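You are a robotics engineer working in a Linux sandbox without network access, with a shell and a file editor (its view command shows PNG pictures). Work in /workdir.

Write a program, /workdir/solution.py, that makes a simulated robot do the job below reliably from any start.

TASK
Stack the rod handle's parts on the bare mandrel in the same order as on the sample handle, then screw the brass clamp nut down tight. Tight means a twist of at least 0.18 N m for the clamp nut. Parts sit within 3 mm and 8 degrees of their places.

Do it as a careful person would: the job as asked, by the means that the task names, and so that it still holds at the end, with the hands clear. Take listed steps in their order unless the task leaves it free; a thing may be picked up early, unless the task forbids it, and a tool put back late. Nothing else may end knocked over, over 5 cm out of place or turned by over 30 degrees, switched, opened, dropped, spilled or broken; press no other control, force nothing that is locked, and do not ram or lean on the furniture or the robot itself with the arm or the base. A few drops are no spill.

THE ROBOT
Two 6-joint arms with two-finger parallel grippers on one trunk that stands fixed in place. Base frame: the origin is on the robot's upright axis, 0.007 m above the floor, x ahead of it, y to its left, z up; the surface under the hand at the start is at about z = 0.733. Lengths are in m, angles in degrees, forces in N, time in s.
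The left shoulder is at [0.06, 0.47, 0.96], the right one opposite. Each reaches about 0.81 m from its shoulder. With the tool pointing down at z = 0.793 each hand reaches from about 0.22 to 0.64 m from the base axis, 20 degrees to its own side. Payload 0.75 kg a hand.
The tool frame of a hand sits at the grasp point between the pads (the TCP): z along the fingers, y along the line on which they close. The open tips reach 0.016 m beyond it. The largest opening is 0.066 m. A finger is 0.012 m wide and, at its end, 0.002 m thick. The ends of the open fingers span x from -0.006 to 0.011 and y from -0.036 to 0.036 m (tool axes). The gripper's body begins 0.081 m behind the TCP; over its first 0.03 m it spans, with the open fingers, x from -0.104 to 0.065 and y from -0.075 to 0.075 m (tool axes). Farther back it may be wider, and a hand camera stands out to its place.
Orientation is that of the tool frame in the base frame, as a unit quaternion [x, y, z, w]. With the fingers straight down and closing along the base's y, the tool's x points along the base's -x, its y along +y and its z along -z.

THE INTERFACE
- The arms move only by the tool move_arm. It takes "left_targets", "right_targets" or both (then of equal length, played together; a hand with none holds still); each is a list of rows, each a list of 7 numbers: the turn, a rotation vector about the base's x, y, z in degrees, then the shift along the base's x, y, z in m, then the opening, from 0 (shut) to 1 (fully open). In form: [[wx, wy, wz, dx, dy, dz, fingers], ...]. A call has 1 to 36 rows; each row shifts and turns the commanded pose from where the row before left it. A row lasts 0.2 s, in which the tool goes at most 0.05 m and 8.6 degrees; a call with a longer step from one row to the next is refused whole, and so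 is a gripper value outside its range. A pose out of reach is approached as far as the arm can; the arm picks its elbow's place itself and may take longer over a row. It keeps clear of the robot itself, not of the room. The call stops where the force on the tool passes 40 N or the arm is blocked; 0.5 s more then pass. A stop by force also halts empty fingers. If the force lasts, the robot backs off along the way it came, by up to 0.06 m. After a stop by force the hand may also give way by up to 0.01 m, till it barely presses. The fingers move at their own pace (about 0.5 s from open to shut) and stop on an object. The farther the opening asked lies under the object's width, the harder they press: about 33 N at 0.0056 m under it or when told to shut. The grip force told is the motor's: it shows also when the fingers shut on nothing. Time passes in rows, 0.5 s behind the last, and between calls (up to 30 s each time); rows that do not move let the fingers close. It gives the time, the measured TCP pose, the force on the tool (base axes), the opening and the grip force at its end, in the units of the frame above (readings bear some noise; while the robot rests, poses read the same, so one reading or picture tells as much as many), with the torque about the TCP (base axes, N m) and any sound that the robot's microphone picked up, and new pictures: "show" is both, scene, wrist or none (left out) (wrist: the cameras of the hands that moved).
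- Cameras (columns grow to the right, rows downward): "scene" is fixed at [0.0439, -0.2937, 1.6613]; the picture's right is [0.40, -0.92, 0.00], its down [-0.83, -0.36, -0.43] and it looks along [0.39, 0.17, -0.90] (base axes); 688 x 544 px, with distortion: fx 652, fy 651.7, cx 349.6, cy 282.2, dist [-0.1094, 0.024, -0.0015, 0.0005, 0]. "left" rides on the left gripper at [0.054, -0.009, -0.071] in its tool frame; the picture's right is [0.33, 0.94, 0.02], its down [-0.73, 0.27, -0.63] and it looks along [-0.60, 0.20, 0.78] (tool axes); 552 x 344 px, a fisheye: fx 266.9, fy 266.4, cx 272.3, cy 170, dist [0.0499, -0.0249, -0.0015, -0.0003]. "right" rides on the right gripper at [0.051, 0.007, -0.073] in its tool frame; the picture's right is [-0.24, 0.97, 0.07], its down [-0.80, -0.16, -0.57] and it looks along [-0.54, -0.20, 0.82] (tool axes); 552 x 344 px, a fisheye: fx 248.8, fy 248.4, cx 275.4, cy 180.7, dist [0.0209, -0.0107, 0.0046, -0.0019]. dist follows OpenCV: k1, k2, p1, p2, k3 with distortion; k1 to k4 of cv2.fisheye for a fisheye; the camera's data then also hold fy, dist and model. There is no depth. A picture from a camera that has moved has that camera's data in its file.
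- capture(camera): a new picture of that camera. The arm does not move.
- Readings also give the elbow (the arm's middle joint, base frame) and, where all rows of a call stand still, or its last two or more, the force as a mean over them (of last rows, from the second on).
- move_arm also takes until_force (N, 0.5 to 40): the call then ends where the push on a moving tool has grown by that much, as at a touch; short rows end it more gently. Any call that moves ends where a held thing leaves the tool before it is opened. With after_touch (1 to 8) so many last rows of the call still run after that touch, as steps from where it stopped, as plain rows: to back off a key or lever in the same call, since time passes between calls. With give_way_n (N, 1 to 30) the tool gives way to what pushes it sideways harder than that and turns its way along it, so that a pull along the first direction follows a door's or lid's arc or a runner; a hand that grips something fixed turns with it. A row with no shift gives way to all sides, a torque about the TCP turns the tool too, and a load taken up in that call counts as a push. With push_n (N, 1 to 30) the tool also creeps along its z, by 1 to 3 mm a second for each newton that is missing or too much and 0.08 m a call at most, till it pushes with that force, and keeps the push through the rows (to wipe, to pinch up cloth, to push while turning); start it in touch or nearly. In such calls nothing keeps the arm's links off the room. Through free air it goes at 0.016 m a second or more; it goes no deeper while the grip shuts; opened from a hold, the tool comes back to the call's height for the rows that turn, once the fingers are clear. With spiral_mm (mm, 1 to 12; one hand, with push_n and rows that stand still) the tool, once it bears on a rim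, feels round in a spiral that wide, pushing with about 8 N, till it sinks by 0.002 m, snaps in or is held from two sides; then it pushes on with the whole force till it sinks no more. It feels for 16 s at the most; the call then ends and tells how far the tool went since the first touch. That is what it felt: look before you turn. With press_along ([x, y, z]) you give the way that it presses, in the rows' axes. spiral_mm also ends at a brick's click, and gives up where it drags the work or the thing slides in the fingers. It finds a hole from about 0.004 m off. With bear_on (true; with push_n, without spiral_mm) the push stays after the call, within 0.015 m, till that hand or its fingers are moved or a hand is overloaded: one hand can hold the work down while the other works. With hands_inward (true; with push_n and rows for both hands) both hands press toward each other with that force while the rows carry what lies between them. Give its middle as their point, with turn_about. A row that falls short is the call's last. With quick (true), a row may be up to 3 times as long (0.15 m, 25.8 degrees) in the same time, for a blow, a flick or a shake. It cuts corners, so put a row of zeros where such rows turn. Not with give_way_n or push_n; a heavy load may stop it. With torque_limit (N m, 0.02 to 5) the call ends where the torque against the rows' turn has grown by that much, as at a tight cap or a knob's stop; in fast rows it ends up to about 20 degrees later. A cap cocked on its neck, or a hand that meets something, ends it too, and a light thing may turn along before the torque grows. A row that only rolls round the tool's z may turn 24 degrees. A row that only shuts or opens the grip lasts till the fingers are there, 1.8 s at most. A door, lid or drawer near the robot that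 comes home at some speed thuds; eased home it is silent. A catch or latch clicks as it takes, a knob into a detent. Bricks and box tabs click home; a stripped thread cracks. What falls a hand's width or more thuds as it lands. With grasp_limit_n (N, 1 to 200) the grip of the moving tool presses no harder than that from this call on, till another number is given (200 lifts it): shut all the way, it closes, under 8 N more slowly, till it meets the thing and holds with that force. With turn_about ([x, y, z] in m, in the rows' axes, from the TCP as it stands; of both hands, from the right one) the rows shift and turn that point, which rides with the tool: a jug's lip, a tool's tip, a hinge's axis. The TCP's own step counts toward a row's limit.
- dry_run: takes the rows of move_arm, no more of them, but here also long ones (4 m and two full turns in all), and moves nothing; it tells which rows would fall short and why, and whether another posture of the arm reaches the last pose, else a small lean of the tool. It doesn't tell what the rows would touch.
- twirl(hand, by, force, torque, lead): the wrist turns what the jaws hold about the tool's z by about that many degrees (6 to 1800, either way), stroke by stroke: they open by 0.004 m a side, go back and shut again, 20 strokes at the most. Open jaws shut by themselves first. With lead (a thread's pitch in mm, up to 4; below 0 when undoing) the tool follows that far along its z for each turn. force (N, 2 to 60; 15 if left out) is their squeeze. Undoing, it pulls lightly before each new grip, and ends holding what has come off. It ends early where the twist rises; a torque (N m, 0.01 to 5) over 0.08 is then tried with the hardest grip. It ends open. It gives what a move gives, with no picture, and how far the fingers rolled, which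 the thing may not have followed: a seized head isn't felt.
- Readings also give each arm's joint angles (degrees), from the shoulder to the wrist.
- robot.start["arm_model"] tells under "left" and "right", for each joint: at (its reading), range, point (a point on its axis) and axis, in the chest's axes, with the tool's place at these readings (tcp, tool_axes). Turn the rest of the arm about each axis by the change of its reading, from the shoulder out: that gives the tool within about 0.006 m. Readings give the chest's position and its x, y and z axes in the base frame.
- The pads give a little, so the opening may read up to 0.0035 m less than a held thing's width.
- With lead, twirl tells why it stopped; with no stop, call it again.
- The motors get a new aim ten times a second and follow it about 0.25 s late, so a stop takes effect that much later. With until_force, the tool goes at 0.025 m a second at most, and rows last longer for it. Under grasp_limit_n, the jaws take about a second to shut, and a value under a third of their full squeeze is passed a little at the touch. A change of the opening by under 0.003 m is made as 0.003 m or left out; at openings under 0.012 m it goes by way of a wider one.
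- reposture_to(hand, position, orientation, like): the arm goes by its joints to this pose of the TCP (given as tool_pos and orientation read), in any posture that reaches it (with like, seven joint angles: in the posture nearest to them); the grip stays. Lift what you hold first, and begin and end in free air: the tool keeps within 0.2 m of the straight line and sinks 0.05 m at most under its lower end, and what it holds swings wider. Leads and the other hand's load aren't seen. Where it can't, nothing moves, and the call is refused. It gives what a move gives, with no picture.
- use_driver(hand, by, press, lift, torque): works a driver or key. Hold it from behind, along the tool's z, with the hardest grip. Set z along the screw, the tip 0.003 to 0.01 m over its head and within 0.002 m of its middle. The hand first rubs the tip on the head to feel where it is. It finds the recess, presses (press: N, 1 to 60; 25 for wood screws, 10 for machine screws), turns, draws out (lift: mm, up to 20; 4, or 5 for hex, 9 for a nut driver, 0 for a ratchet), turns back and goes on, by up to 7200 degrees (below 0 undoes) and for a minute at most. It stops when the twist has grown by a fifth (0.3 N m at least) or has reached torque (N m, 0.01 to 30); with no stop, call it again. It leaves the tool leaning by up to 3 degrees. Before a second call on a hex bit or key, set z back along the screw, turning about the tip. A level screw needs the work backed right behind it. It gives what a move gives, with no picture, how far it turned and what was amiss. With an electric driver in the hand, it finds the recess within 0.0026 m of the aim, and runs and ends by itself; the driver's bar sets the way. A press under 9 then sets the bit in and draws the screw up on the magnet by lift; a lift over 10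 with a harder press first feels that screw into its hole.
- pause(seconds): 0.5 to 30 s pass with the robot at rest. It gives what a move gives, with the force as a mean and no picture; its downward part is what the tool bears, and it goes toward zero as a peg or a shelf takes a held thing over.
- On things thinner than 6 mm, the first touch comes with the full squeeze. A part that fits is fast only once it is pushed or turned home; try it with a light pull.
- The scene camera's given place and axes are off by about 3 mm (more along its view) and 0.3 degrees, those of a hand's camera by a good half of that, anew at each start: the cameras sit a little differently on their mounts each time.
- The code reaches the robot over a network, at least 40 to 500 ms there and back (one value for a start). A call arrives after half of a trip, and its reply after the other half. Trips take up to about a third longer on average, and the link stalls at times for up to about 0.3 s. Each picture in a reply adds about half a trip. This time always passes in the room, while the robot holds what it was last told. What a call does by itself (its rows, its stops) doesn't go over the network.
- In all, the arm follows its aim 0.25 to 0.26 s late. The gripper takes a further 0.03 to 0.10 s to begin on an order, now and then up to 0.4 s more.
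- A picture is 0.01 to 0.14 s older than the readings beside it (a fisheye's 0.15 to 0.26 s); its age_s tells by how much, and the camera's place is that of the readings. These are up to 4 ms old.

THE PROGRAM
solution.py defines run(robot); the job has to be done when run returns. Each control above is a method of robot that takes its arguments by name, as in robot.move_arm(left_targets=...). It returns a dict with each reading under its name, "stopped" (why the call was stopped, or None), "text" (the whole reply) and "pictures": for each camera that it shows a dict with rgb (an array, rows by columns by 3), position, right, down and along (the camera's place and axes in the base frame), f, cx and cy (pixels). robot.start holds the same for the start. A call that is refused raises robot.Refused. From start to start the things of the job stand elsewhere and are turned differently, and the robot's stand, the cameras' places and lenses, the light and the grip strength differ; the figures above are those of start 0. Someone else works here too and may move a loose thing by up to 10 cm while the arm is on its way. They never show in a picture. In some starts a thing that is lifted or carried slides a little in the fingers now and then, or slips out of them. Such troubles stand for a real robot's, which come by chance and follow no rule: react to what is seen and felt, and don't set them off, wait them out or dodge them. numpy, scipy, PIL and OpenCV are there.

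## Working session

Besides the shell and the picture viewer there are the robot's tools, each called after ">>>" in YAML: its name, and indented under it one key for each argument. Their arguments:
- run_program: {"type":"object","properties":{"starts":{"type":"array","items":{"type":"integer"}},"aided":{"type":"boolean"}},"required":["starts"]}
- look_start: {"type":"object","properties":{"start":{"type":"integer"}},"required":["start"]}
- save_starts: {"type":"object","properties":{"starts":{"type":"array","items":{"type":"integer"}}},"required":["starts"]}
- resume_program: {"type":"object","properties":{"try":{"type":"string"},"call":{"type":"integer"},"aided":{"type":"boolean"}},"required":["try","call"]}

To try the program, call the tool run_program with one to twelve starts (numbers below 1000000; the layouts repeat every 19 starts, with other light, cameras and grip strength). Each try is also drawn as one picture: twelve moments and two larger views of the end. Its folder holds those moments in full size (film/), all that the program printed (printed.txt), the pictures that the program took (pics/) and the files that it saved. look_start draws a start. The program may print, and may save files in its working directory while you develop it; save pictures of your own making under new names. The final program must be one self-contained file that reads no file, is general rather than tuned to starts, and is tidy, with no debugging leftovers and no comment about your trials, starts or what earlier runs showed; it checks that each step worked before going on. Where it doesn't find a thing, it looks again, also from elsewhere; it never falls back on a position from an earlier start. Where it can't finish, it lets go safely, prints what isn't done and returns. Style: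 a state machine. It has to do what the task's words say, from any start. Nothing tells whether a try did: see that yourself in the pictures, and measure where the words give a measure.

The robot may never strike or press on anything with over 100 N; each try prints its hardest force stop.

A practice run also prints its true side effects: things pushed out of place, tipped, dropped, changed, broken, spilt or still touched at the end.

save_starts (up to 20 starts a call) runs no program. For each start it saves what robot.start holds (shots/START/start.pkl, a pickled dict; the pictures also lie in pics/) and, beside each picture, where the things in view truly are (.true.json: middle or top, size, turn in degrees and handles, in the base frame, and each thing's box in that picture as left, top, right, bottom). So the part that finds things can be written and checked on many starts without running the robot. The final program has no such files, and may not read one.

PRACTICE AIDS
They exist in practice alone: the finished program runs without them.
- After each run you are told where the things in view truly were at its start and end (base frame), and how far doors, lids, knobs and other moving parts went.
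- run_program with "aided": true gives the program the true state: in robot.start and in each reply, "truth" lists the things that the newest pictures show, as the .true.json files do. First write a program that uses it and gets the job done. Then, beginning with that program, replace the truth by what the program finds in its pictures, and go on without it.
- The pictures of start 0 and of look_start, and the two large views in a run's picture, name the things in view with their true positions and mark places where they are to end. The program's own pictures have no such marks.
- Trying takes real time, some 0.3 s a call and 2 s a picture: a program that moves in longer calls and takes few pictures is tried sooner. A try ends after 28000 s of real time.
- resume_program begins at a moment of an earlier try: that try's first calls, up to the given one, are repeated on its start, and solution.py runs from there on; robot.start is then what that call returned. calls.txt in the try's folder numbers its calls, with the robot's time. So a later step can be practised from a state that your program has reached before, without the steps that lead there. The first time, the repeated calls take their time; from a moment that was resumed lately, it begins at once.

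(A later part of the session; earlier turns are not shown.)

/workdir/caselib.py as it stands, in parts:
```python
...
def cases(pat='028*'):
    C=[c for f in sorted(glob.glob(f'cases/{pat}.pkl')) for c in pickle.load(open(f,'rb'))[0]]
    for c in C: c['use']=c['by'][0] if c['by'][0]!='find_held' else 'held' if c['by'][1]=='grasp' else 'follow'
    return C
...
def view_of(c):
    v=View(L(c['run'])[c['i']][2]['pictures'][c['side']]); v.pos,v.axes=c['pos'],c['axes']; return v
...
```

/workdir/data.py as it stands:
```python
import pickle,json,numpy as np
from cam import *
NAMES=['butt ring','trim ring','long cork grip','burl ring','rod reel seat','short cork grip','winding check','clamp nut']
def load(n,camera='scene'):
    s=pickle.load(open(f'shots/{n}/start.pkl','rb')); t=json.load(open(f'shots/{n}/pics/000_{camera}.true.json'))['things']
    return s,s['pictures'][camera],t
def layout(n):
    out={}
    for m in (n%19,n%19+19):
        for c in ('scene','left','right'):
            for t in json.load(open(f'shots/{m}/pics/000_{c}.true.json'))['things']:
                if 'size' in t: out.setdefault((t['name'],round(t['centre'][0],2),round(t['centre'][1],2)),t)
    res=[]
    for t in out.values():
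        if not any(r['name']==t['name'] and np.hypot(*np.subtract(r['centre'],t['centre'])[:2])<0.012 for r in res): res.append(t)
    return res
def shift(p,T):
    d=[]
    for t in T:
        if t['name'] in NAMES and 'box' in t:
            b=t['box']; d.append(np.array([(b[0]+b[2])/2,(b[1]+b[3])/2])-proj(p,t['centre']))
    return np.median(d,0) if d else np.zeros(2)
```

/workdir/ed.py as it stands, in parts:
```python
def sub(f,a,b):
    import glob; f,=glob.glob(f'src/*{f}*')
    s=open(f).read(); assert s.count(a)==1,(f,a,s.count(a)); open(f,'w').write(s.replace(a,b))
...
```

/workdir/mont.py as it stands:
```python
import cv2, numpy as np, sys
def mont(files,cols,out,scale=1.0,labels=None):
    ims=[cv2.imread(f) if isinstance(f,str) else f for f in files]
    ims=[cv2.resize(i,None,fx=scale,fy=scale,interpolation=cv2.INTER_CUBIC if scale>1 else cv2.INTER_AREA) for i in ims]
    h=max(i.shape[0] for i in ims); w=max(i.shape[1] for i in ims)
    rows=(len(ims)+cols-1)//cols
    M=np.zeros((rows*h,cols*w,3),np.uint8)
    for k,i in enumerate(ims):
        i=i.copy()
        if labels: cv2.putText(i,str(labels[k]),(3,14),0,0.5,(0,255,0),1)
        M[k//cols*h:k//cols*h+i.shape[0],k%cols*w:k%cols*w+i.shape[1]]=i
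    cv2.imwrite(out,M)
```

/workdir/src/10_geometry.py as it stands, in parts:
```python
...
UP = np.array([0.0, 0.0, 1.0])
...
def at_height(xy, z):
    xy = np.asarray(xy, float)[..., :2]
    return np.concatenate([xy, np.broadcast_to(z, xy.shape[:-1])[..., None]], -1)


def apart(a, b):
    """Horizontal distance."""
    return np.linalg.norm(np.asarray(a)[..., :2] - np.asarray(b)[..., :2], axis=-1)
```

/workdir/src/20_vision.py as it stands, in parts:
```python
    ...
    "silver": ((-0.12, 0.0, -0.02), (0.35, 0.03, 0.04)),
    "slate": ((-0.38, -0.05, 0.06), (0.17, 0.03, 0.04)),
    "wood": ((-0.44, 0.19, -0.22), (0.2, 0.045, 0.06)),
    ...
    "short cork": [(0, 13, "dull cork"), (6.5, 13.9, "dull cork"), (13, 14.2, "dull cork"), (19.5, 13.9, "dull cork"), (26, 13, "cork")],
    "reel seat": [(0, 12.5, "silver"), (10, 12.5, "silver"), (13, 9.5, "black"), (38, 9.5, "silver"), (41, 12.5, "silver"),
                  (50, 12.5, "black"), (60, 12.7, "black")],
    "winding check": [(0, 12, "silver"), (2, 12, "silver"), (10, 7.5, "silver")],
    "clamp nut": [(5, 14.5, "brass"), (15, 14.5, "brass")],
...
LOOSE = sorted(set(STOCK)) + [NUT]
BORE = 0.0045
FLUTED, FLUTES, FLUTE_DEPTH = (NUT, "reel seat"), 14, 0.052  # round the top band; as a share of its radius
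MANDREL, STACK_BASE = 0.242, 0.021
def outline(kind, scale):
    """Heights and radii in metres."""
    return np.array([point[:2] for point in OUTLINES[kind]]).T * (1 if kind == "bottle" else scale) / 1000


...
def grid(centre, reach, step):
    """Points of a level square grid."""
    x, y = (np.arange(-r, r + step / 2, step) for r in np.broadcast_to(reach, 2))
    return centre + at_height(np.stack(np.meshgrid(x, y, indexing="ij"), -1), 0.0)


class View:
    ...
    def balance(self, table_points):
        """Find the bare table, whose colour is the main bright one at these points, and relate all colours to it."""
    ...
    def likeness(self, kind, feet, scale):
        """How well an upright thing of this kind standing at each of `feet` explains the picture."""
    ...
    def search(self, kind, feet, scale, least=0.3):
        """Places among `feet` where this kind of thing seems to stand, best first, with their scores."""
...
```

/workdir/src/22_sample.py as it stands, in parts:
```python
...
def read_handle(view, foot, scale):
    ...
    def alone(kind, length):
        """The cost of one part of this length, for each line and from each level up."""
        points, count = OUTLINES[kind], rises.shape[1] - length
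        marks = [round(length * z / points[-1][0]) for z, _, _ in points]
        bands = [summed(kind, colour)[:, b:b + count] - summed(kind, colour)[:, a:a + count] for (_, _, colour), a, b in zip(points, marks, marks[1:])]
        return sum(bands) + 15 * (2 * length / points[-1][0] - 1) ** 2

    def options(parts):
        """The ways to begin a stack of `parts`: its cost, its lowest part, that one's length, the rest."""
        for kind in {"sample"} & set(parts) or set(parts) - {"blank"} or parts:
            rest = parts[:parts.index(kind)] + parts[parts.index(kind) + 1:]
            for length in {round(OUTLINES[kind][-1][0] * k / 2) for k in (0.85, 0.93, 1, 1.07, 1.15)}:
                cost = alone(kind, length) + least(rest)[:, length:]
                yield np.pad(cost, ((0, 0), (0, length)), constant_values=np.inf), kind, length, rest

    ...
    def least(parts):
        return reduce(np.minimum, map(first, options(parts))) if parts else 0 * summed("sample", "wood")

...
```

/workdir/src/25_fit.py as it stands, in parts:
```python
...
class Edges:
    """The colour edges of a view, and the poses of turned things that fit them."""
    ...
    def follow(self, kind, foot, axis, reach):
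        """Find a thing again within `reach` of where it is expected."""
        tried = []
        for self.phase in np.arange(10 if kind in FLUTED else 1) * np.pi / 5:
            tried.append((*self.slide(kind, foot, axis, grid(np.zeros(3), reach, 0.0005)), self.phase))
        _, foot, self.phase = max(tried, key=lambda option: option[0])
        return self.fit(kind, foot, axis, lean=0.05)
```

```bash
cd /workdir && for f in caselib.py t17.py t20.py t12.py t14.py t.py ed.py lib.py; do echo "== $f"; cat $f; done
```

```text
== caselib.py
from lib import *
import pickle,os,functools
from logs import exact
from mont import mont
def cases(pat='028*'):
    C=[c for f in sorted(glob.glob(f'cases/{pat}.pkl')) for c in pickle.load(open(f,'rb'))[0]]
    for c in C: c['use']=c['by'][0] if c['by'][0]!='find_held' else 'held' if c['by'][1]=='grasp' else 'follow'
    return C
@functools.lru_cache(2)
def L(run): return exact(run)
def view_of(c):
    v=View(L(c['run'])[c['i']][2]['pictures'][c['side']]); v.pos,v.axes=c['pos'],c['axes']; return v
def draw(c,e,out,size=300):
    v=e.view; p=v.project(e.contour(c['kind'],out[0],out[1])[0]); mid=(p.max(0)+p.min(0))/2; half=max(np.ptp(p,axis=0).max()*0.72,20); k=size/2/half
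    M=np.array([[k,0,size/2-k*mid[0]],[0,k,size/2-k*mid[1]]]); im=cv2.warpAffine(np.clip(255*(v.rgb/255)**0.7,0,255).astype(np.uint8)[...,::-1],M,(size,size),flags=cv2.INTER_CUBIC).copy()
    for q in (p[::2]*k+M[:,2]): cv2.circle(im,tuple(q.round().astype(int)),1,(0,255,0),-1)
    return im
def sheet(items,cols=5):
    mont([draw(c,e,o) for c,e,o in items],cols,'v/a.png',1,[f"{c['run'][9:]}:{c['i']} {c['use']} {o[2]:.2f} dz{(o[0]-c['foot'])[2]*1000:.0f}" for c,e,o in items])
== t17.py
import pickle,glob,numpy as np,collections
C=[c for f in sorted(glob.glob('cases/028*.pkl')) for c in pickle.load(open(f,'rb'))[0]]
D=collections.defaultdict(list)
for c in C:
    by=c['by'][0] if c['by'][0]!='find_held' else 'held' if c['by'][1]=='grasp' else 'follow'
    D[by,c['kind']].append(c)
if __name__=='__main__':
  for k in sorted(D):
    a=np.array([c['out'][2] for c in D[k]]); dz=np.array([(c['out'][0]-c['foot'])[2]*1000 for c in D[k]])
    print(k,len(a),'agree',np.percentile(a,[0,10,50]).round(2),'dz',np.percentile(dz,[0,10,50,90,100]).round(1))
== t20.py
from caselib import *
import lib,sys
kind=sys.argv[1]
C=[c for c in cases() if c['kind']==kind and c['out'][2]>0.28 and np.linalg.norm(c['out'][0]-c['hand'])<0.1 and not(c['use']=='identify' and c['out'][2]<0.45)]
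C=C[::max(1,len(C)//20)]
for c in C: c['e']=Edges(view_of(c),c['scale'])
if kind=='winding check':
    P=dict(z1=3.,rt=7.5,b=4.4); mk=lambda p:[(p['z1'],12,'silver'),(10,p['rt'],'silver')]
elif kind=='reel seat':
    P=dict(z1=10.,z2=13.,rb=10.,z4=41.,z5=50.,rt=12.4,b=4.3,fd=5.); mk=lambda p:[(0,12.5,'table'),(p['z1'],12.5,'silver'),(p['z2'],p['rb'],'black'),(p['z4']-3,p['rb'],'black'),(p['z4'],12.5,'silver'),(p['z5'],p['rt'],'black'),(60,p['rt']+.001,'black')]
else:
    P=dict(b=4.4,fd=5.2) if kind==NUT else dict(b=4.4); O=OUTLINES[kind]; mk=lambda p:O
def use(p): OUTLINES[kind]=mk(p); lib.BORE=p['b']/1000; lib.FLUTE_DEPTH=p.get('fd',5)/100
def val(p,keep=False):
    use(p); t=[]
    for c in C:
        e=c['e']
        if keep: c['p']=e.follow(kind,*c.get('p',c['out'])[:2],0.003)
        f,a,g=e.fit(kind,c['p'][0],c['p'][1],0.05,spreads=(1.5,1,1))
        gap,cl=e.nearest(*e.across(*e.contour(kind,f,a)),1.5); t.append((np.mean(cl*np.exp(-gap**2/2)),g))
    return np.mean(t,0)
for step in (1,0.5,0.25):
    best=val(P,True)
    for k in P:
        for sg in(1,-1):
            for _ in range(4):
                Q=dict(P); Q[k]+=sg*step*(1 if k[0] in'zf' else 0.3); v=val(Q)
                if v[0]<=best[0]+1e-3: break
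                P,best=Q,v
print(kind,len(C),{k:round(v,2) for k,v in P.items()},best,np.array([c['p'][2] for c in C]).round(2),np.array([(c['p'][0]-c['hand'])[2]*1000 for c in C if c['use']!='identify']).round())
== t12.py
from t9 import *; from multiprocessing import Pool
S=[s for s in samples() if not s[0].startswith('020')]
def one(i):
    name,v,foot,s=S[i]; t=time.time()
    F=v.search('sample',grid(foot,0.05,0.004),s,0.2)
    if not F: return f'{name[9:]} none'
    m,o=read_handle(v,F[0][1],s); return f"{name[9:]} {F[0][0]:.2f} {m:.2f} {'ok' if o==ORDER else ' '.join(k[:3] for k in o)}"
t=time.time(); print(*Pool(2).map(one,range(len(S))),sep=' | '); print(time.time()-t)
== t14.py
from t import *
def judge(j,T):
    got=j.things+[('stand',j.stand),('sample',j.sample)]; o=[]; e=[]
    for t in T:
        k=KIND.get(t['name'])
        if not k: continue
        m=[(kk,f) for kk,f in got if f is not None and apart(f,t['centre'])<(0.03 if k in('bottle','sample') else 0.018)]
        if not any(kk==k or k=='trim' and kk in('blue ring','red ring') for kk,f in m): o.append(k[:5]+(':'+m[0][0][:5] if m else ''))
    o+=['+'+k[:5] for k,f in got if f is not None and all(apart(f,t['centre'])>0.02 for t in T)]
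    return ' '.join(o) or '.'
def one(d):
    L=log(d[5:]); P=pics(L,('scene',)); j=Job(Fake(L[0][2],P[-1][2])); j.park=lambda a:0; S=pickle.load(open(d+'/job.pkl','rb')); j.table,j.scale=S['table'],S['scale']; j.order=[1]
    T={}
    for _,_,o in L:
        if o.get('pictures'):
            for t in truth(o):
                if 'size' in t: T[t['name'],round(t['centre'][0],2),round(t['centre'][1],2)]=t
    T=list(T.values()); j.survey(); out=[judge(j,T)]
    for (x,y),(i,c,p,o) in zip(LOOKOUTS,pics(L)[-5:]):
        v=View(p); spot=np.array([x,y,j.table]); v.balance(grid(spot,0.08,0.004)); j.take_stock(j.register(v),grid(spot,0.2,0.002)); out.append(judge(j,T))
    j.survey(); out.append(judge(j,T))
    return d[9:]+f" scale {j.scale-[t for t in T if t['name']=='mandrel stand'][0]['size'][2]/0.242:.3f} "+' | '.join(out)
print(*Pool(2).map(one,sorted(glob.glob('runs/027*'))),sep='\n')
== t.py
from data import *; from lib import *; from logs import *; import sys
from multiprocessing import Pool
KIND={'butt ring':'butt ring','long cork grip':'long cork','short cork grip':'short cork','burl ring':'burl ring','rod reel seat':'reel seat','winding check':'winding check','clamp nut':'clamp nut','water bottle':'bottle','trim ring':'trim','mandrel stand':'stand','sample rod handle':'sample'}
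class Fake:
    def __init__(s,start,p): s.start=start; s.p=p
    def capture(s,camera): return {'pictures':{'scene':s.p}}
def one(n):
    s,p,T=load(n); j=Job(Fake(s,p)); j.park=lambda a:0; j.setback=lambda r:None
    j.table=[t for t in T if t['name'] in NAMES][0]['foot_top_z'][0]; j.scale=[t for t in layout(n) if t['name']=='mandrel stand'][0]['size'][2]/0.242; j.order=[1]
    if j.survey() is None: return n,['nostand'],[]
    got=j.things+[('stand',j.stand),('sample',j.sample)]; o=[]; sc=[]
    for t in T:
        k=KIND.get(t['name'])
        if not k: continue
        m=[(kk,f) for kk,f in got if apart(f,t['centre'])<(0.03 if k in('bottle','sample') else 0.018)]
        if not any(kk==k or k=='trim' and kk in('blue ring','red ring') for kk,f in m): o.append(k[:5]+(':'+m[0][0][:5] if m else ''))
        else: sc+=[(kk,s_) for s_,kk,f in j.sightings if f is m[0][1]]
    return n,o,sc
if __name__=='__main__':
    import os; S={}
    for n,o,sc in Pool(2).map(one,sorted(map(int,os.listdir('shots')))):
        if o: print(n,*o,end=' | ')
        for k,v in sc: S.setdefault(k,[]).append(v)
    print(); print({k:np.percentile(v,[0,10,50]).round(2).tolist() for k,v in S.items()})
== ed.py
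def sub(f,a,b):
    import glob; f,=glob.glob(f'src/*{f}*')
    s=open(f).read(); assert s.count(a)==1,(f,a,s.count(a)); open(f,'w').write(s.replace(a,b))
def put(f,name,text):
    """replace a whole def by name"""
    import glob,re; f,=glob.glob(f'src/*{f}*'); L=open(f).read().split('\n')
    i,=[k for k,l in enumerate(L) if re.match(rf' *def {name}\(',l)]; ind=len(L[i])-len(L[i].lstrip()); j=i+1
    while j<len(L) and (not L[j].strip() or len(L[j])-len(L[j].lstrip())>ind): j+=1
    while not L[j-1].strip(): j-=1
    L[i:j]=text.strip('\n').split('\n') if text.strip() else []
    open(f,'w').write('\n'.join(L))
== lib.py
import glob
exec(open('head.py').read()+''.join(open(f).read() for f in sorted(glob.glob('src/*.py'))))
np.set_printoptions(precision=3,suppress=True,linewidth=200)
```

```bash
cd /workdir && export OMP_NUM_THREADS=1 && cp -r src src_bak8 && time python t.py && time python t12.py; cat t9.py
```

```text
from data import *; from lib import *; from logs import *; import sys,time
ORDER=['butt ring','blue ring','long cork','burl ring','red ring','reel seat','blue ring','short cork','burl ring','winding check']
def samples():
    import re
    for d in sorted(glob.glob('runs/0[2-9]*_start*/notes.txt')):
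        for l in open(d):
            m=re.match(r'(\d+) sample \[(.*?)\]',l)
            if m:
                f=f'v/sample_{d.split("/")[1]}_{m[1]}.pkl'
                if not glob.glob(f):
                    L=pickle.load(open(d.replace('notes.txt','log.pkl'),'rb')); p=list(L[int(m[1])][2]['pictures'].values())[0]; p['rgb']=cv2.imdecode(p['rgb'],1); pickle.dump(p,open(f,'wb'))
                n=int(d.split('start')[1].split('/')[0]); foot=np.array(m[2].split(),float)/1000
                v=View(pickle.load(open(f,'rb'))); v.balance(grid(foot,0.08,0.004))
                yield d.split('/')[1],v,foot,[t for t in layout(n) if t['name']=='mandrel stand'][0]['size'][2]/0.242
if __name__=='__main__':
    print([(t['size'],round(t['foot_top_z'][1]-b['foot_top_z'][0],3)) for n in (0,15,16,3,9) for t in layout(n) for b in layout(n) if t['name']=='lid' and b['name']=='water bottle'])
    for n in (15,38,7):
        s,p,T=load(n); v=View(p); v.balance(grid(BENCH+0.738*UP,(0.15,0.25),0.01)); b=[t for t in T if t['name']=='water bottle'][0]
        print(n,[(round(s,2),round(apart(f,b['centre'])*1000)) for s,f in v.search('bottle',grid(BENCH+b['foot_top_z'][0]*UP,BENCH_REACH,0.002),0.95,0.1)])
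    for name,v,foot,s in samples():
        t=time.time(); m,o=read_handle(v,foot,s); print(name,round(m,2),o==ORDER or [k[:4] for k in o],round(time.time()-t,1),v.grey)multiprocessing.pool.RemoteTraceback: 
"""
Traceback (most recent call last):
  File "/workdir/t.py", line 15, in one
    m=[(kk,f) for kk,f in got if apart(f,t['centre'])<(0.03 if k in('bottle','sample') else 0.018)]
                                 ~~~~~^^^^^^^^^^^^^^^
  File "<string>", line 71, in apart
IndexError: too many indices for array: array is 0-dimensional, but 1 were indexed
"""

The above exception was the direct cause of the following exception:

Traceback (most recent call last):
  File "/workdir/t.py", line 21, in <module>
    for n,o,sc in Pool(2).map(one,sorted(map(int,os.listdir('shots')))):
                  ~~~~~~~~~~~^^^^^^^^^^^^^^^^^^^^^^^^^^^^^^^^^^^^^^^^^^
IndexError: too many indices for array: array is 0-dimensional, but 1 were indexed

real	0m40.840s
user	1m7.745s
sys	0m6.294s
```

```bash
cd /workdir && export OMP_NUM_THREADS=1 && sed -i 's/for kk,f in got if apart(f,t/for kk,f in got if f is not None and apart(f,t/' t.py && time python t.py && time python t12.py
```

```text
3 windi sampl | 5 reel  | 7 sampl | 8 long :short short:long  clamp | 9 butt  reel :butt  trim | 11 butt  | 13 butt  | 14 butt  reel :butt  sampl | 16 stand | 18 reel  trim | 19 long  burl  | 20 clamp | 21 sampl | 22 long  reel  sampl | 23 stand reel  | 26 butt :reel  reel  | 28 butt :reel  reel :butt  trim | 29 burl  | 30 trim burl  | 31 butt  reel  short | 32 butt  reel  | 33 reel  burl  | 34 short windi | 36 trim short | 37 sampl | 
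{'butt ring': [0.51, 0.68, 0.89], 'blue ring': [0.41, 0.76, 0.91], 'long cork': [0.46, 0.69, 0.86], 'burl ring': [0.32, 0.74, 0.88], 'red ring': [0.81, 0.87, 0.92], 'reel seat': [0.49, 0.52, 0.73], 'short cork': [0.46, 0.61, 0.8], 'winding check': [0.55, 0.64, 0.8], 'clamp nut': [0.39, 0.68, 0.91], 'bottle': [0.47, 0.65, 0.86]}
1 0.60 0.61 ok | 2 0.54 0.55 ok | 4 0.54 0.61 ok | 0 0.63 0.53 ok | 0 0.59 0.51 ok | 0 0.49 0.50 ok | 0 0.63 0.49 ok | 1 0.66 0.61 ok | 1 0.66 0.60 ok | 1 0.65 0.63 ok | 1 0.72 0.58 ok | 10 none | 10 none | 10 none | 10 none | 2 0.47 0.50 ok | 2 0.57 0.49 ok | 2 0.51 0.52 ok | 2 0.59 0.50 ok | 3 0.53 0.59 ok | 3 0.53 0.57 ok | 3 0.52 0.58 ok | 3 0.55 0.56 ok | 5 0.61 0.57 ok | 5 0.61 0.55 ok | 5 0.62 0.55 ok | 5 0.61 0.55 ok | 6 0.65 0.54 ok | 6 0.46 0.47 ok | 6 0.57 0.53 ok | 6 0.63 0.52 ok | 7 0.67 0.59 ok | 7 0.66 0.58 ok | 7 0.63 0.59 ok | 7 0.67 0.56 ok | 8 0.57 0.62 ok | 8 0.55 0.57 ok | 8 0.60 0.63 ok | 8 0.56 0.57 ok | 9 0.63 0.65 ok | 9 0.64 0.60 ok | 9 0.61 0.61 ok | 9 0.56 0.59 ok | 1 0.66 0.57 ok | 1 0.64 0.60 ok | 10 0.62 0.46 ok | 10 0.60 0.50 ok | 2 0.62 0.45 ok | 2 0.58 0.50 ok | 3 0.55 0.56 ok | 3 0.51 0.60 ok | 5 0.59 0.55 ok | 5 0.59 0.56 ok | 5 0.59 0.55 but blu lon bur red win ree blu sho bur | 7 0.67 0.60 ok | 7 0.66 0.65 ok | 9 0.59 0.59 ok | 9 0.65 0.62 ok
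13.825356483459473
real	0m56.325s
user	1m40.814s
sys	0m8.932s

real	0m16.646s
user	0m26.973s
sys	0m2.276s
```

```bash
cd /workdir && export OMP_NUM_THREADS=1 && python - <<'E'
from ed import *
sub('vision','''    "reel seat": [(0, 12.5, "silver"), (10, 12.5, "silver"), (13, 9.5, "black"), (38, 9.5, "silver"), (41, 12.5, "silver"),
                  (50, 12.5, "black"), (60, 12.7, "black")],
    "winding check": [(0, 12, "silver"), (2, 12, "silver"), (10, 7.5, "silver")],''','''    "reel seat": [(0, 12.5, "mirror"), (8.5, 12.5, "silver"), (13.7, 10, "black"), (38.2, 10, "black"), (41.2, 12.5, "silver"),
                  (51, 12.5, "black"), (60, 12.6, "black")],
    "winding check": [(0.7, 12, "silver"), (10, 8.1, "silver")],''')
sub('vision','''    "slate":''','''    "mirror": ((-0.12, 0.0, -0.02), (0.35, 0.03, 0.04)),
    "slate":''')
sub('vision','BORE = 0.0045','BORE = 0.00425')
sub('vision','14, 0.052','14, 0.041')
E
python t.py; python t12.py | tr '|' '\n' | grep -v ok
```

```text
3 windi sampl | 5 reel  | 7 sampl | 8 long :short short:long  clamp | 9 butt  reel :butt  trim | 11 butt  | 13 butt  | 14 butt  reel :butt  sampl | 16 stand | 18 reel  trim | 19 long  burl  | 20 clamp | 21 sampl | 22 long  reel  sampl | 23 stand reel  | 26 butt :reel  reel  | 28 butt :reel  reel :butt  trim | 29 burl  | 30 trim burl  | 31 butt  reel  short | 32 butt  reel  | 33 reel  burl  | 34 short windi | 36 trim short | 37 sampl | 
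{'butt ring': [0.51, 0.68, 0.89], 'blue ring': [0.42, 0.76, 0.91], 'long cork': [0.46, 0.69, 0.86], 'burl ring': [0.32, 0.74, 0.88], 'red ring': [0.81, 0.87, 0.92], 'reel seat': [0.48, 0.53, 0.73], 'short cork': [0.46, 0.61, 0.8], 'winding check': [0.55, 0.64, 0.8], 'clamp nut': [0.39, 0.67, 0.91], 'bottle': [0.47, 0.65, 0.86]}
 10 none 
 10 none 
 10 none 
 10 none 
14.089715242385864
```

```bash
cd /workdir && export OMP_NUM_THREADS=1 && python - <<'E'
from ed import *
sub('sample','''                cost = alone(kind, length) + least(rest)[:, length:]
''','''                cost = alone(kind, length) + least(rest)[:, length:] + unlikely
''')
sub('sample','''            for length in {round''','''            unlikely = 2 * (kind == "winding check" and len(rest) > 1)  # its narrow end is made to meet the blank
            for length in {round''')
E
python t12.py | tr '|' '\n' | grep -v ok
cat > t21.py <<'E'
from caselib import *
from logs import truth
from multiprocessing import Pool
import sys
KIND={'butt ring':'butt ring','long cork grip':'long cork','short cork grip':'short cork','burl ring':'burl ring','rod reel seat':'reel seat','winding check':'winding check','clamp nut':'clamp nut','trim ring':'trim'}
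C=[c for c in cases() if c['use']=='identify']
print(C[0].keys())
def one(c):
    v=view_of(c); table=c['foot'][2]; v.balance(grid(c['foot'],0.08,0.004)); e=Edges(v,c['scale']); out={}
    top=c['out'][0]+outline(c['kind'],c['scale'])[0][-1]*UP
    for k in LOOSE:
        near=at_height(c['out'][0],table)
        found=v.search(k,grid(near,0.03,0.002),c['scale'],0.1); best=(0,0,0,0)
        for _,f in found[:2]+[(0,near)]:
            f,a,g=e.follow(k,f,UP,0.008); l=v.likeness(k,f[None],c['scale'])[0]
            if apart(f,near)<0.025 and g+l>best[0]+best[1]: best=(g,l,(f[2]-table)*1000,np.degrees(np.arccos(a[2])))
        out[k]=best
    return out
R=Pool(2).map(one,C,chunksize=12)
pickle.dump([(c['run'],c['i'],c['kind'],np.linalg.norm(c['out'][0]-c['hand']),r) for c,r in zip(C,R)],open('v/cross.pkl','wb'))
E
time python t21.py
```

```text
 10 none 
 10 none 
 10 none 
 10 none 
17.988885402679443
dict_keys(['run', 'i', 'by', 'kind', 'foot', 'axis', 'reach', 'pos', 'axes', 'scale', 'out', 'hand', 'tool', 'side', 'table', 'use'])
real	3m23.846s
user	6m16.914s
sys	0m20.005s
```

```bash
cd /workdir && cat > t22.py <<'E'
import pickle,numpy as np
R=pickle.load(open('v/cross.pkl','rb'))
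for run,i,k,d,r in R:
    riv=[f"{kk[:5]}({g:.2f},{l:.2f},{z:.0f})" for kk,(g,l,z,t) in r.items() if kk!=k and g>0.4 and g+l>0.8 and abs(z)<30]
    g,l,z,t=r[k]
    if riv or g<0.7 or l<0.6 or abs(z)>14: print(run[9:],i,k[:5],f"d{d*1000:.0f} ({g:.2f},{l:.2f},{z:.0f})",*riv)
E
python t22.py
```

```text
1 16 butt  d107 (1.00,0.93,2) blue (0.97,0.01,16) burl (1.00,0.00,8) red r(0.97,0.02,16) clamp(0.81,0.00,1)
1 17 butt  d40 (0.95,0.86,-2) blue (0.81,0.01,9) burl (1.00,0.00,2) red r(0.81,0.01,9)
1 52 blue  d118 (0.97,0.95,-9) red r(0.97,0.00,-9)
1 53 blue  d28 (0.53,0.67,3)
1 92 long  d102 (0.94,0.86,4) short(0.75,0.57,26)
1 93 long  d70 (0.93,0.85,-1) burl (0.52,0.33,-9) short(0.74,0.53,20) clamp(0.42,0.42,-14)
1 122 burl  d111 (0.98,0.92,-5) blue (0.97,0.00,3) butt (0.96,0.01,-12) red r(0.97,0.28,2) clamp(0.75,0.12,-12)
1 123 burl  d36 (0.95,0.90,0) butt (0.95,0.01,-5) red r(0.76,0.27,7)
1 157 red r d117 (0.96,0.94,-9) blue (0.96,0.00,-9) burl (0.97,0.02,-17) butt (0.83,0.00,-25)
1 158 red r d28 (0.97,0.94,4) blue (0.97,0.00,4)
1 184 reel  d112 (0.72,0.69,-4) butt (0.83,0.90,21)
1 211 blue  d105 (0.99,0.94,-7) burl (1.00,0.00,-16) butt (0.89,0.00,-23) red r(0.99,0.00,-7)
1 212 blue  d33 (0.96,0.93,3) red r(0.96,0.00,3)
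1 238 short d101 (0.95,0.66,-4) butt (0.89,0.00,2) long (0.93,0.50,-23)
1 290 short d97 (0.98,0.85,5) butt (0.84,0.00,11) long (0.73,0.65,-16) clamp(0.72,0.10,2)
1 291 short d51 (0.94,0.82,-1) burl (0.56,0.25,1) long (0.72,0.58,-22)
1 330 burl  d104 (1.00,0.78,1) blue (0.92,0.00,9) butt (1.00,0.05,-6) red r(0.92,0.26,9) clamp(0.85,0.09,-6)
1 331 burl  d34 (1.00,0.69,1) butt (1.00,0.02,-4) red r(0.79,0.24,5)
1 437 windi d99 (0.82,0.66,3) burl (0.93,0.00,-28)
1 438 windi d35 (0.90,0.46,-3)
1 492 clamp d108 (0.93,0.91,-4) blue (0.97,0.00,11) burl (0.97,0.02,4) butt (0.94,0.00,-2) red r(0.97,0.02,11)
10 23 butt  d110 (0.99,0.86,1) blue (0.93,0.01,16) burl (1.00,0.00,8) red r(0.93,0.02,16) reel (0.45,0.43,-22)
10 24 butt  d42 (0.04,0.00,0)
10 30 butt  d118 (0.93,0.94,-1) blue (0.98,0.01,14) burl (0.99,0.00,7) red r(0.98,0.03,14) reel (0.60,0.50,-22)
10 31 butt  d41 (0.88,0.90,-0) blue (0.84,0.01,11) burl (0.91,0.00,4) red r(0.84,0.02,11)
10 59 butt  d122 (1.00,0.90,5) blue (1.00,0.00,20) burl (1.00,0.00,14) red r(1.00,0.04,20) reel (0.65,0.56,-11) short(0.82,0.00,10)
10 60 butt  d39 (0.98,0.91,-1) blue (0.91,0.01,10) burl (0.98,0.00,4) red r(0.91,0.03,10)
10 113 blue  d125 (0.97,0.96,-6) burl (0.96,0.00,-11) butt (0.96,0.00,-21) red r(0.97,0.00,-6) clamp(0.82,0.00,-15)
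10 114 blue  d34 (0.85,0.94,5) burl (0.81,0.00,-0) butt (0.81,0.00,-6) red r(0.85,0.00,5)
10 170 long  d125 (0.96,0.74,3) short(0.82,0.59,25) clamp(0.69,0.15,16)
10 171 long  d72 (0.96,0.78,-1) short(0.81,0.56,22)
10 203 burl  d122 (1.00,0.66,1) blue (1.00,0.00,8) butt (1.00,0.00,-8) long (0.74,0.11,-16) red r(1.00,0.20,8) short(0.91,0.16,-7) clamp(0.84,0.63,-7)
10 204 burl  d37 (1.00,0.85,0) blue (0.88,0.00,6) butt (0.98,0.01,-5) red r(0.88,0.21,6) clamp(0.63,0.41,-7)
10 234 red r d130 (1.00,0.65,-7) blue (1.00,0.00,-7) burl (1.00,0.00,-12) butt (1.00,0.00,-23) short(0.84,0.01,-9) clamp(0.82,0.01,-15)
10 235 red r d28 (0.94,0.74,7) blue (0.94,0.00,7) burl (0.87,0.01,1) butt (0.95,0.00,-4)
10 293 reel  d127 (0.68,0.82,-6) butt (0.72,0.84,15)
10 294 reel  d88 (0.64,0.83,-0) butt (0.63,0.90,29)
10 325 reel  d127 (0.89,0.88,-2) butt (0.88,0.76,21)
10 368 blue  d117 (0.93,0.87,-6) burl (0.90,0.00,-13) red r(0.93,0.00,-6)
10 369 blue  d30 (0.83,0.82,4) red r(0.83,0.00,4)
10 399 blue  d134 (1.00,0.95,-8) burl (0.87,0.00,-12) butt (0.83,0.00,-23) long (0.86,0.00,-29) red r(1.00,0.00,-8) short(0.86,0.00,-5) clamp(0.86,0.00,-18)
10 400 blue  d28 (0.84,0.88,9) burl (0.85,0.00,4) red r(0.84,0.00,9)
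10 443 short d118 (0.79,0.91,2) butt (0.83,0.00,-0) long (0.73,0.78,-22)
10 485 short d120 (0.98,0.81,5) blue (1.00,0.00,3) burl (0.94,0.00,-4) butt (0.89,0.00,-14) long (0.95,0.71,-19) red r(1.00,0.01,3) clamp(0.83,0.07,-9)
10 518 burl  d135 (1.00,0.92,-4) blue (0.97,0.00,3) butt (1.00,0.00,-14) long (0.78,0.05,-20) red r(0.97,0.27,3) short(0.84,0.10,-10) clamp(0.78,0.38,-12)
10 519 burl  d37 (1.00,0.90,1) blue (0.88,0.00,7) butt (1.00,0.00,-4) red r(0.88,0.27,7) clamp(0.70,0.23,-6)
10 564 burl  d123 (1.00,0.87,1) blue (1.00,0.00,8) butt (1.00,0.01,-8) long (0.81,0.03,-14) red r(1.00,0.21,8) short(0.94,0.09,-8) clamp(0.86,0.41,-11)
10 565 burl  d38 (1.00,0.83,1) butt (1.00,0.01,-4) red r(0.59,0.22,-3) clamp(0.68,0.34,-5)
10 691 clamp d123 (0.94,0.93,-8) blue (0.85,0.00,7) burl (0.89,0.00,1) butt (0.88,0.00,-4) red r(0.85,0.03,7)
10 733 clamp d131 (0.87,0.88,-3) blue (0.94,0.00,7) burl (0.85,0.00,0) butt (0.89,0.00,-8) long (0.82,0.02,-12) red r(0.94,0.00,7)
2 16 butt  d131 (0.91,0.90,2) blue (0.91,0.01,17) burl (0.91,0.00,11) long (0.80,0.00,-8) red r(0.91,0.03,17) reel (0.70,0.76,-10)
2 17 butt  d41 (1.00,0.89,-2) blue (1.00,0.02,9) burl (1.00,0.00,3) red r(1.00,0.03,9) short(0.86,0.00,-5)
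2 58 blue  d140 (1.00,0.88,-12) burl (0.99,0.00,-17) butt (1.00,0.00,-28) red r(1.00,0.00,-12) short(0.83,0.00,-13) clamp(0.93,0.00,-21)
2 59 blue  d27 (0.89,0.87,6) burl (0.92,0.00,-1) butt (0.96,0.00,-6) red r(0.89,0.00,6)
2 97 blue  d135 (0.87,0.90,-7) burl (0.88,0.00,-15) butt (0.83,0.00,-24) red r(0.87,0.00,-7)
2 98 blue  d30 (0.92,0.83,4) red r(0.92,0.00,4)
2 128 blue  d138 (0.88,0.93,-8) burl (0.85,0.00,-13) butt (0.87,0.00,-24) red r(0.87,0.00,-8) clamp(0.82,0.00,-19)
2 129 blue  d30 (0.98,0.88,5) burl (0.96,0.00,-1) butt (0.96,0.00,-6) red r(0.98,0.00,5)
2 158 long  d126 (0.96,0.81,1) short(0.80,0.55,20)
2 159 long  d71 (0.97,0.79,-3) short(0.77,0.59,18)
2 205 long  d97 (0.92,0.35,4) short(0.73,0.38,25)
2 206 long  d70 (0.94,0.36,-0) short(0.75,0.39,20)
2 235 long  d129 (0.91,0.22,-1)
2 236 long  d70 (0.92,0.25,-1) short(0.69,0.14,18)
2 268 long  d157 (0.98,0.54,-18) blue (1.00,0.00,5) burl (1.00,0.00,1) butt (1.00,0.00,-9) red r(1.00,0.01,5) reel (0.84,0.00,-24) short(0.97,0.57,0)
2 269 long  d72 (0.86,0.63,-5) blue (0.88,0.00,20) red r(0.88,0.01,20) short(0.95,0.79,18)
2 339 long  d134 (0.90,0.26,-2) blue (0.87,0.00,11) burl (0.87,0.00,4) red r(0.87,0.01,11) short(0.78,0.18,21)
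2 340 long  d70 (0.95,0.32,-0)
2 373 burl  d131 (1.00,0.92,-4) blue (1.00,0.00,3) butt (1.00,0.02,-13) red r(1.00,0.25,3) short(0.96,0.04,-11) clamp(0.84,0.24,-13)
2 374 burl  d36 (1.00,0.87,-0) butt (1.00,0.02,-5) red r(0.65,0.24,-5) clamp(0.66,0.18,-7)
2 412 burl  d131 (1.00,0.92,-4) blue (1.00,0.00,2) butt (1.00,0.02,-14) long (0.73,0.07,-23) red r(1.00,0.27,2) short(0.92,0.04,-13) clamp(0.79,0.25,-16)
2 413 burl  d36 (1.00,0.84,0) butt (1.00,0.01,-5) red r(0.60,0.27,-4) clamp(0.61,0.20,-5)
2 448 burl  d97 (0.93,0.85,3) blue (0.91,0.00,11) butt (0.92,0.00,-3) red r(0.91,0.22,11) short(0.68,0.14,-7) clamp(0.67,0.44,-2)
2 449 burl  d37 (0.93,0.90,-2) red r(0.71,0.21,4) clamp(0.65,0.38,-5)
2 483 burl  d136 (1.00,0.90,-3) blue (1.00,0.00,4) butt (1.00,0.02,-12) red r(1.00,0.24,4) short(0.94,0.06,-10) clamp(0.86,0.36,-13)
2 484 burl  d36 (1.00,0.82,-1) blue (0.97,0.00,5) butt (1.00,0.02,-6) red r(0.97,0.22,5) short(0.89,0.07,-11) clamp(0.73,0.31,-7)
2 521 red r d136 (0.90,0.69,-8) blue (0.90,0.00,-8) burl (0.88,0.01,-12) butt (0.88,0.00,-23) clamp(0.82,0.00,-21)
2 522 red r d26 (0.99,0.58,6) blue (0.99,0.00,6) burl (0.95,0.01,0) butt (0.95,0.00,-5)
2 553 reel  d131 (0.64,0.66,1) blue (0.85,0.01,27) butt (0.78,0.93,12) red r(0.85,0.02,27) windi(0.44,0.45,4)
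2 554 reel  d76 (0.76,0.78,1) butt (0.67,0.93,29)
2 591 reel  d101 (0.75,0.44,-8) butt (0.79,0.71,21)
2 592 reel  d80 (0.78,0.56,-0) butt (0.41,0.52,2)
2 631 reel  d135 (0.56,0.78,2) blue (0.91,0.01,27) burl (0.92,0.00,21) butt (0.83,0.66,11) long (0.87,0.00,5) red r(0.91,0.04,27) short(0.82,0.00,17) clamp(0.81,0.00,14)
2 632 reel  d78 (0.72,0.72,2) butt (0.73,0.83,28)
2 673 blue  d132 (0.94,0.90,-10) burl (0.93,0.00,-18) butt (0.91,0.00,-27) red r(0.94,0.00,-10)
2 674 blue  d27 (0.90,0.86,4) red r(0.90,0.00,4)
2 712 blue  d133 (0.82,0.92,-7) burl (0.81,0.00,-12) butt (0.85,0.00,-23) red r(0.82,0.00,-7) clamp(0.82,0.00,-18)
2 713 blue  d31 (1.00,0.90,5) burl (0.97,0.00,-1) butt (0.95,0.00,-6) red r(1.00,0.00,5)
2 741 short d132 (0.90,0.27,-3) blue (0.93,0.00,-6) burl (0.93,0.00,-13) long (0.94,0.25,-25) red r(0.93,0.00,-6)
2 742 short d50 (0.92,0.32,2) long (0.75,0.26,-20)
2 783 burl  d101 (0.99,0.84,-5) blue (0.95,0.00,0) butt (0.99,0.00,-11) red r(0.95,0.24,0) clamp(0.80,0.18,-12)
2 784 burl  d35 (1.00,0.73,0) butt (0.94,0.01,-5) red r(0.79,0.22,4) clamp(0.68,0.12,-2)
2 821 burl  d135 (0.88,0.89,-4) blue (0.81,0.00,1) butt (0.85,0.00,-14) long (0.77,0.08,-23) red r(0.83,0.24,1) short(0.70,0.11,-7) clamp(0.74,0.48,-14)
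2 822 burl  d35 (0.91,0.89,2) blue (0.92,0.00,7) butt (0.90,0.00,-3) red r(0.92,0.21,7) short(0.81,0.16,-11) clamp(0.64,0.41,-6)
2 932 clamp d133 (0.92,0.91,-8) blue (1.00,0.00,4) burl (1.00,0.00,-2) butt (1.00,0.00,-11) red r(1.00,0.01,4) short(0.74,0.13,0)
2 970 clamp d103 (0.93,0.78,-10) blue (0.84,0.00,5) burl (0.83,0.01,-2) butt (0.82,0.00,-8) red r(0.84,0.01,5)
2 971 clamp d44 (0.99,0.16,2)
2 971 clamp d35 (0.99,0.16,2)
2 1007 clamp d137 (0.96,0.78,-7) blue (1.00,0.00,4) burl (1.00,0.00,-1) butt (0.99,0.00,-11) long (0.86,0.12,-18) red r(1.00,0.00,4) reel (0.82,0.00,-22) short(0.84,0.11,0)
2 1008 clamp d46 (0.54,0.76,3)
2 1013 clamp d133 (0.16,0.00,8)
2 1030 clamp d142 (0.98,0.81,-7) blue (0.99,0.00,3) burl (0.96,0.00,-1) butt (0.96,0.00,-11) long (0.76,0.08,-19) red r(0.99,0.00,3) short(0.74,0.11,1)
2 1031 clamp d33 (0.69,0.71,9)
2 1272 clamp d136 (0.16,0.00,-27)
2 1277 clamp d92 (0.34,0.00,0)
3 23 butt  d128 (0.96,0.93,5) blue (0.96,0.01,20) burl (0.95,0.00,14) red r(0.96,0.02,20) reel (0.72,0.53,-8)
3 24 butt  d44 (0.00,0.00,7)
3 29 butt  d90 (0.80,0.87,31) reel (0.67,0.71,7) windi(0.52,0.32,-17) clamp(0.87,0.00,28)
3 29 butt  d125 (0.84,0.87,31) reel (0.55,0.65,11) windi(0.51,0.31,-17) clamp(0.87,0.00,28)
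3 30 butt  d44 (0.39,0.36,-2)
3 30 butt  d44 (0.38,0.36,-2)
3 35 butt  d109 (0.18,0.00,-10)
3 40 butt  d119 (0.27,0.09,-7)
3 40 butt  d145 (0.32,0.08,-24)
3 40 butt  d122 (0.25,0.09,-4)
3 45 butt  d129 (0.25,0.14,-3)
3 45 butt  d153 (0.24,0.19,15)
3 45 butt  d125 (0.31,0.16,-34)
3 45 butt  d126 (0.24,0.06,9)
3 51 butt  d85 (0.11,0.11,23)
3 51 butt  d67 (0.26,0.00,-34)
3 51 butt  d102 (0.10,0.12,6)
3 51 butt  d146 (0.16,0.10,7)
3 57 butt  d135 (0.36,0.03,-12)
3 57 butt  d116 (0.23,0.31,-24)
3 57 butt  d123 (0.33,0.29,3)
3 57 butt  d147 (0.31,0.02,-10)
3 57 butt  d121 (0.30,0.11,-16)
5 17 butt  d113 (0.81,0.80,19) burl (0.82,0.00,28) long (0.83,0.00,5) reel (0.83,0.82,-2) short(0.82,0.00,21) clamp(0.82,0.00,17)
5 18 butt  d26 (0.65,0.83,12)
5 18 butt  d26 (0.64,0.83,13)
5 23 butt  d128 (0.93,0.94,0) blue (0.98,0.01,16) burl (0.98,0.00,10) long (0.90,0.00,-9) red r(0.98,0.03,16) reel (0.79,0.55,-12) short(0.84,0.00,8)
5 24 butt  d38 (0.09,0.00,2)
5 29 butt  d114 (1.00,0.86,2) blue (0.95,0.03,16) burl (1.00,0.00,9) red r(0.95,0.02,16) reel (0.53,0.55,-18)
5 30 butt  d39 (0.95,0.66,-1) burl (0.93,0.00,3)
5 58 butt  d112 (0.80,0.78,19) burl (0.82,0.00,29) reel (0.78,0.84,-2)
5 59 butt  d26 (0.59,0.82,12)
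5 59 butt  d26 (0.61,0.82,13)
5 64 butt  d129 (1.00,0.93,0) blue (1.00,0.01,16) burl (1.00,0.00,10) long (0.86,0.00,-9) red r(1.00,0.03,16) reel (0.64,0.66,-14) short(0.82,0.00,8)
5 65 butt  d40 (0.94,0.96,-1) blue (0.97,0.01,11) burl (0.96,0.00,4) red r(0.97,0.03,11)
5 106 blue  d141 (1.00,0.96,-10) burl (1.00,0.00,-16) butt (1.00,0.00,-26) red r(1.00,0.00,-10) short(0.90,0.00,-12) clamp(0.90,0.00,-21)
5 107 blue  d25 (0.91,0.93,7) burl (0.89,0.00,1) butt (0.90,0.00,-4) red r(0.91,0.00,7)
5 144 long  d112 (0.97,0.84,5) short(0.81,0.62,27)
5 145 long  d75 (0.94,0.89,-1) short(0.78,0.65,20)
5 179 long  d120 (1.00,0.90,3) short(0.84,0.69,25)
5 180 long  d70 (0.97,0.89,-1) short(0.82,0.79,20)
5 212 long  d109 (0.98,0.86,2) short(0.77,0.57,24)
5 213 long  d71 (0.95,0.87,-1) burl (0.51,0.44,-17) short(0.74,0.54,20)
5 240 long  d129 (0.88,0.91,-0) blue (0.81,0.00,27) burl (0.83,0.00,22) butt (0.85,0.00,14) red r(0.81,0.01,27) short(0.76,0.50,20)
5 241 long  d70 (0.83,0.90,-1) short(0.69,0.59,21)
5 296 burl  d129 (1.00,0.92,-1) blue (1.00,0.00,6) butt (0.99,0.00,-10) red r(1.00,0.24,6) short(0.81,0.08,-9) clamp(0.74,0.20,-10)
5 297 burl  d36 (1.00,0.93,-0) blue (0.94,0.00,6) butt (0.96,0.00,-5) red r(0.94,0.21,6) clamp(0.74,0.16,-6)
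5 321 red r d145 (0.90,0.08,-21) blue (0.90,0.00,-21) burl (0.82,0.00,-28)
5 322 red r d11 (0.90,0.92,22)
5 367 red r d125 (0.96,0.95,-10) blue (0.96,0.00,-10) burl (0.85,0.00,-15)
5 368 red r d31 (0.93,0.95,8) blue (0.93,0.00,8) burl (0.83,0.01,2) butt (0.87,0.00,-3)
5 409 red r d138 (0.94,0.86,-10) blue (0.94,0.00,-10) burl (0.81,0.00,-15)
5 410 red r d24 (0.86,0.80,9) blue (0.86,0.00,9) burl (0.89,0.00,3) butt (0.84,0.00,-2)
5 501 reel  d132 (0.79,0.85,-1) butt (0.85,0.83,19)
5 534 reel  d130 (0.76,0.83,-5) butt (0.95,0.84,16) long (0.81,0.00,2) short(0.81,0.00,15)
5 535 reel  d79 (0.63,0.73,3)
5 582 blue  d137 (0.92,0.88,-8) burl (0.84,0.00,-14) red r(0.92,0.00,-8) clamp(0.84,0.00,-17)
5 583 blue  d25 (0.85,0.76,6) burl (0.85,0.00,-0) butt (0.84,0.00,-5) red r(0.85,0.00,6)
5 614 short d118 (0.88,0.91,1) blue (0.81,0.00,4) long (0.74,0.74,-18) red r(0.81,0.02,4)
5 615 short d58 (0.83,0.90,-1) long (0.67,0.75,-21)
5 676 burl  d125 (1.00,0.92,1) blue (1.00,0.00,7) butt (1.00,0.01,-8) long (0.80,0.01,-12) red r(1.00,0.21,7) short(0.97,0.03,-7) clamp(0.78,0.15,-9)
5 677 burl  d36 (1.00,0.86,1) butt (1.00,0.01,-4)
5 712 burl  d129 (1.00,0.93,-1) blue (1.00,0.00,6) butt (1.00,0.00,-10) red r(1.00,0.24,6) short(0.86,0.08,-7) clamp(0.70,0.20,-7)
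5 713 burl  d39 (1.00,0.93,-0) blue (0.91,0.00,6) butt (1.00,0.00,-5) red r(0.91,0.21,6) short(0.77,0.06,-10) clamp(0.72,0.16,-5)
5 740 clamp d130 (0.85,0.02,-2) blue (0.84,0.00,6) long (0.78,0.05,-12) red r(0.84,0.00,6)
5 741 clamp d48 (0.94,0.06,3)
5 741 clamp d39 (0.79,0.05,2)
5 773 clamp d134 (0.85,0.93,-7) blue (1.00,0.00,3) burl (0.92,0.00,-3) butt (0.92,0.00,-11) red r(1.00,0.01,3)
7 19 butt  d116 (1.00,0.77,4) blue (0.87,0.02,19) burl (1.00,0.00,12) red r(0.87,0.02,19) reel (0.65,0.16,-10) short(0.87,0.00,-4)
7 20 butt  d39 (0.96,0.72,-1) burl (0.95,0.00,4)
7 55 blue  d127 (0.97,0.96,-8) burl (0.88,0.00,-18) butt (0.83,0.00,-26) red r(0.97,0.00,-8)
7 56 blue  d27 (0.94,0.94,6) red r(0.94,0.00,6)
7 134 long  d116 (1.00,0.82,4) short(0.82,0.55,26)
7 135 long  d72 (1.00,0.80,-1) short(0.86,0.51,21)
7 179 burl  d120 (1.00,0.86,-2) blue (1.00,0.00,7) butt (1.00,0.02,-9) red r(1.00,0.22,7) short(0.80,0.01,-8) clamp(0.88,0.22,-10)
7 180 burl  d35 (1.00,0.72,2) butt (1.00,0.01,-3) red r(0.76,0.20,7) clamp(0.70,0.16,-3)
7 219 red r d126 (0.95,0.95,-7) blue (0.95,0.00,-7) burl (0.87,0.00,-15)
7 220 red r d27 (0.95,0.96,6) blue (0.95,0.00,6) butt (0.84,0.00,-5)
7 255 reel  d123 (0.76,0.61,-3) butt (0.93,0.93,22)
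7 256 reel  d80 (0.77,0.56,1)
7 294 blue  d123 (0.94,0.95,-5) burl (0.94,0.00,-11) butt (0.94,0.00,-20) red r(0.94,0.00,-5) clamp(0.86,0.00,-15)
7 295 blue  d35 (0.86,0.94,4) burl (0.82,0.00,-2) red r(0.85,0.00,4)
7 326 blue  d128 (1.00,0.95,-8) burl (0.91,0.00,-17) butt (0.86,0.00,-25) red r(1.00,0.00,-8)
7 327 blue  d31 (0.55,0.77,2)
7 364 short d115 (0.94,0.84,5) blue (0.81,0.00,1) long (0.86,0.70,-17) red r(0.81,0.02,1) clamp(0.77,0.13,-1)
7 405 burl  d119 (1.00,0.87,1) blue (1.00,0.00,8) butt (1.00,0.03,-7) long (0.82,0.01,-24) red r(1.00,0.21,8) short(0.92,0.02,-8) clamp(0.83,0.17,-9)
7 406 burl  d35 (1.00,0.72,1) butt (1.00,0.01,-4) red r(0.78,0.19,6) clamp(0.67,0.15,-4)
7 476 clamp d123 (0.84,0.95,-3) blue (0.88,0.00,4) red r(0.88,0.00,4)
7 477 clamp d35 (0.98,0.95,5) blue (0.81,0.00,17) red r(0.81,0.01,17)
7 492 clamp d126 (0.71,0.94,-8) blue (0.95,0.00,-1) burl (0.86,0.00,-12) butt (0.86,0.00,-19) red r(0.95,0.00,-1)
7 560 clamp d124 (0.73,0.92,-6) blue (0.90,0.00,5) burl (0.84,0.00,-0) butt (0.85,0.00,-7) red r(0.90,0.01,5)
7 595 clamp d125 (0.74,0.92,-6) blue (0.81,0.00,4) butt (0.88,0.00,-7) red r(0.81,0.01,4)
7 641 clamp d141 (0.83,0.36,-3)
7 647 clamp d147 (0.82,0.32,-3) short(0.85,0.02,2)
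9 16 butt  d136 (0.82,0.77,27) reel (0.67,0.74,5)
9 17 butt  d39 (0.60,0.13,-2) reel (0.54,0.49,12)
9 17 butt  d46 (0.27,0.13,-2) reel (0.44,0.45,14)
9 17 butt  d41 (0.61,0.12,-2) reel (0.44,0.45,14)
9 22 butt  d108 (0.88,0.89,4) blue (0.91,0.01,16) burl (0.91,0.00,11) red r(0.91,0.03,16) reel (0.56,0.51,-22)
9 23 butt  d40 (0.86,0.96,-1) burl (0.97,0.00,4) red r(0.79,0.02,10)
9 50 butt  d114 (1.00,0.79,7) burl (1.00,0.00,15) reel (0.55,0.65,-25) short(0.87,0.00,-0)
9 51 butt  d38 (0.95,0.70,2) burl (0.91,0.00,7)
9 118 butt  d115 (1.00,0.85,8) blue (0.92,0.03,23) burl (0.99,0.00,15) red r(0.92,0.02,23) reel (0.52,0.42,-12) short(0.83,0.00,-1)
9 119 butt  d36 (0.93,0.75,-0) blue (0.80,0.04,10) burl (0.93,0.00,4) red r(0.80,0.02,10)
9 183 butt  d121 (0.94,0.93,4) blue (0.99,0.01,20) burl (0.94,0.00,13) red r(0.99,0.03,20) reel (0.68,0.47,-13)
9 184 butt  d39 (0.95,0.92,-0) blue (0.88,0.01,11) burl (0.94,0.00,5) red r(0.88,0.03,11)
9 224 blue  d136 (1.00,0.94,-8) burl (0.90,0.00,-14) butt (0.89,0.00,-23) red r(1.00,0.00,-8)
9 225 blue  d23 (0.88,0.93,10) butt (0.88,0.00,-2) red r(0.88,0.00,10)
9 271 long  d85 (0.95,0.43,8)
9 272 long  d73 (0.97,0.73,2) short(0.76,0.49,23)
9 300 long  d76 (0.94,0.85,-2) short(0.75,0.68,21)
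9 333 burl  d127 (0.93,0.93,-0) blue (0.92,0.00,7) butt (0.95,0.00,-9) long (0.73,0.09,-23) red r(0.92,0.23,7) short(0.75,0.09,-4) clamp(0.74,0.29,-6)
9 334 burl  d33 (0.94,0.94,1) butt (0.94,0.00,-3) red r(0.77,0.22,6) clamp(0.58,0.25,-6)
9 365 red r d124 (1.00,0.89,-4) blue (1.00,0.00,-4) burl (0.92,0.00,-11) butt (0.82,0.00,-20)
9 366 red r d25 (0.85,0.95,11) blue (0.85,0.00,11) butt (0.81,0.00,-0)
9 407 red r d135 (0.93,0.91,-9) blue (0.92,0.00,-9) burl (0.92,0.00,-16) butt (0.88,0.00,-26)
9 408 red r d22 (0.91,0.93,10) blue (0.90,0.00,10) burl (0.85,0.00,3) butt (0.86,0.00,-2)
9 440 reel  d122 (0.77,0.71,3) butt (0.81,0.87,28)
9 485 reel  d98 (0.10,0.18,2)
9 485 reel  d97 (0.10,0.18,2)
9 485 reel  d95 (0.07,0.00,-2)
9 490 reel  d132 (0.21,0.10,-3)
9 490 reel  d130 (0.18,0.12,14)
9 490 reel  d155 (0.19,0.12,9)
9 490 reel  d142 (0.11,0.07,-58)
9 497 reel  d105 (0.17,0.15,-3)
9 497 reel  d95 (0.11,0.05,-7)
9 497 reel  d97 (0.13,0.05,-2)
9 497 reel  d97 (0.10,0.12,2)
9 497 reel  d96 (0.25,0.10,6)
9 497 reel  d107 (0.14,0.09,4)
9 497 reel  d103 (0.23,0.15,-7)
9 503 reel  d98 (0.07,0.01,3)
9 510 reel  d100 (0.07,0.03,6)
9 515 reel  d92 (0.11,0.01,-17)
```

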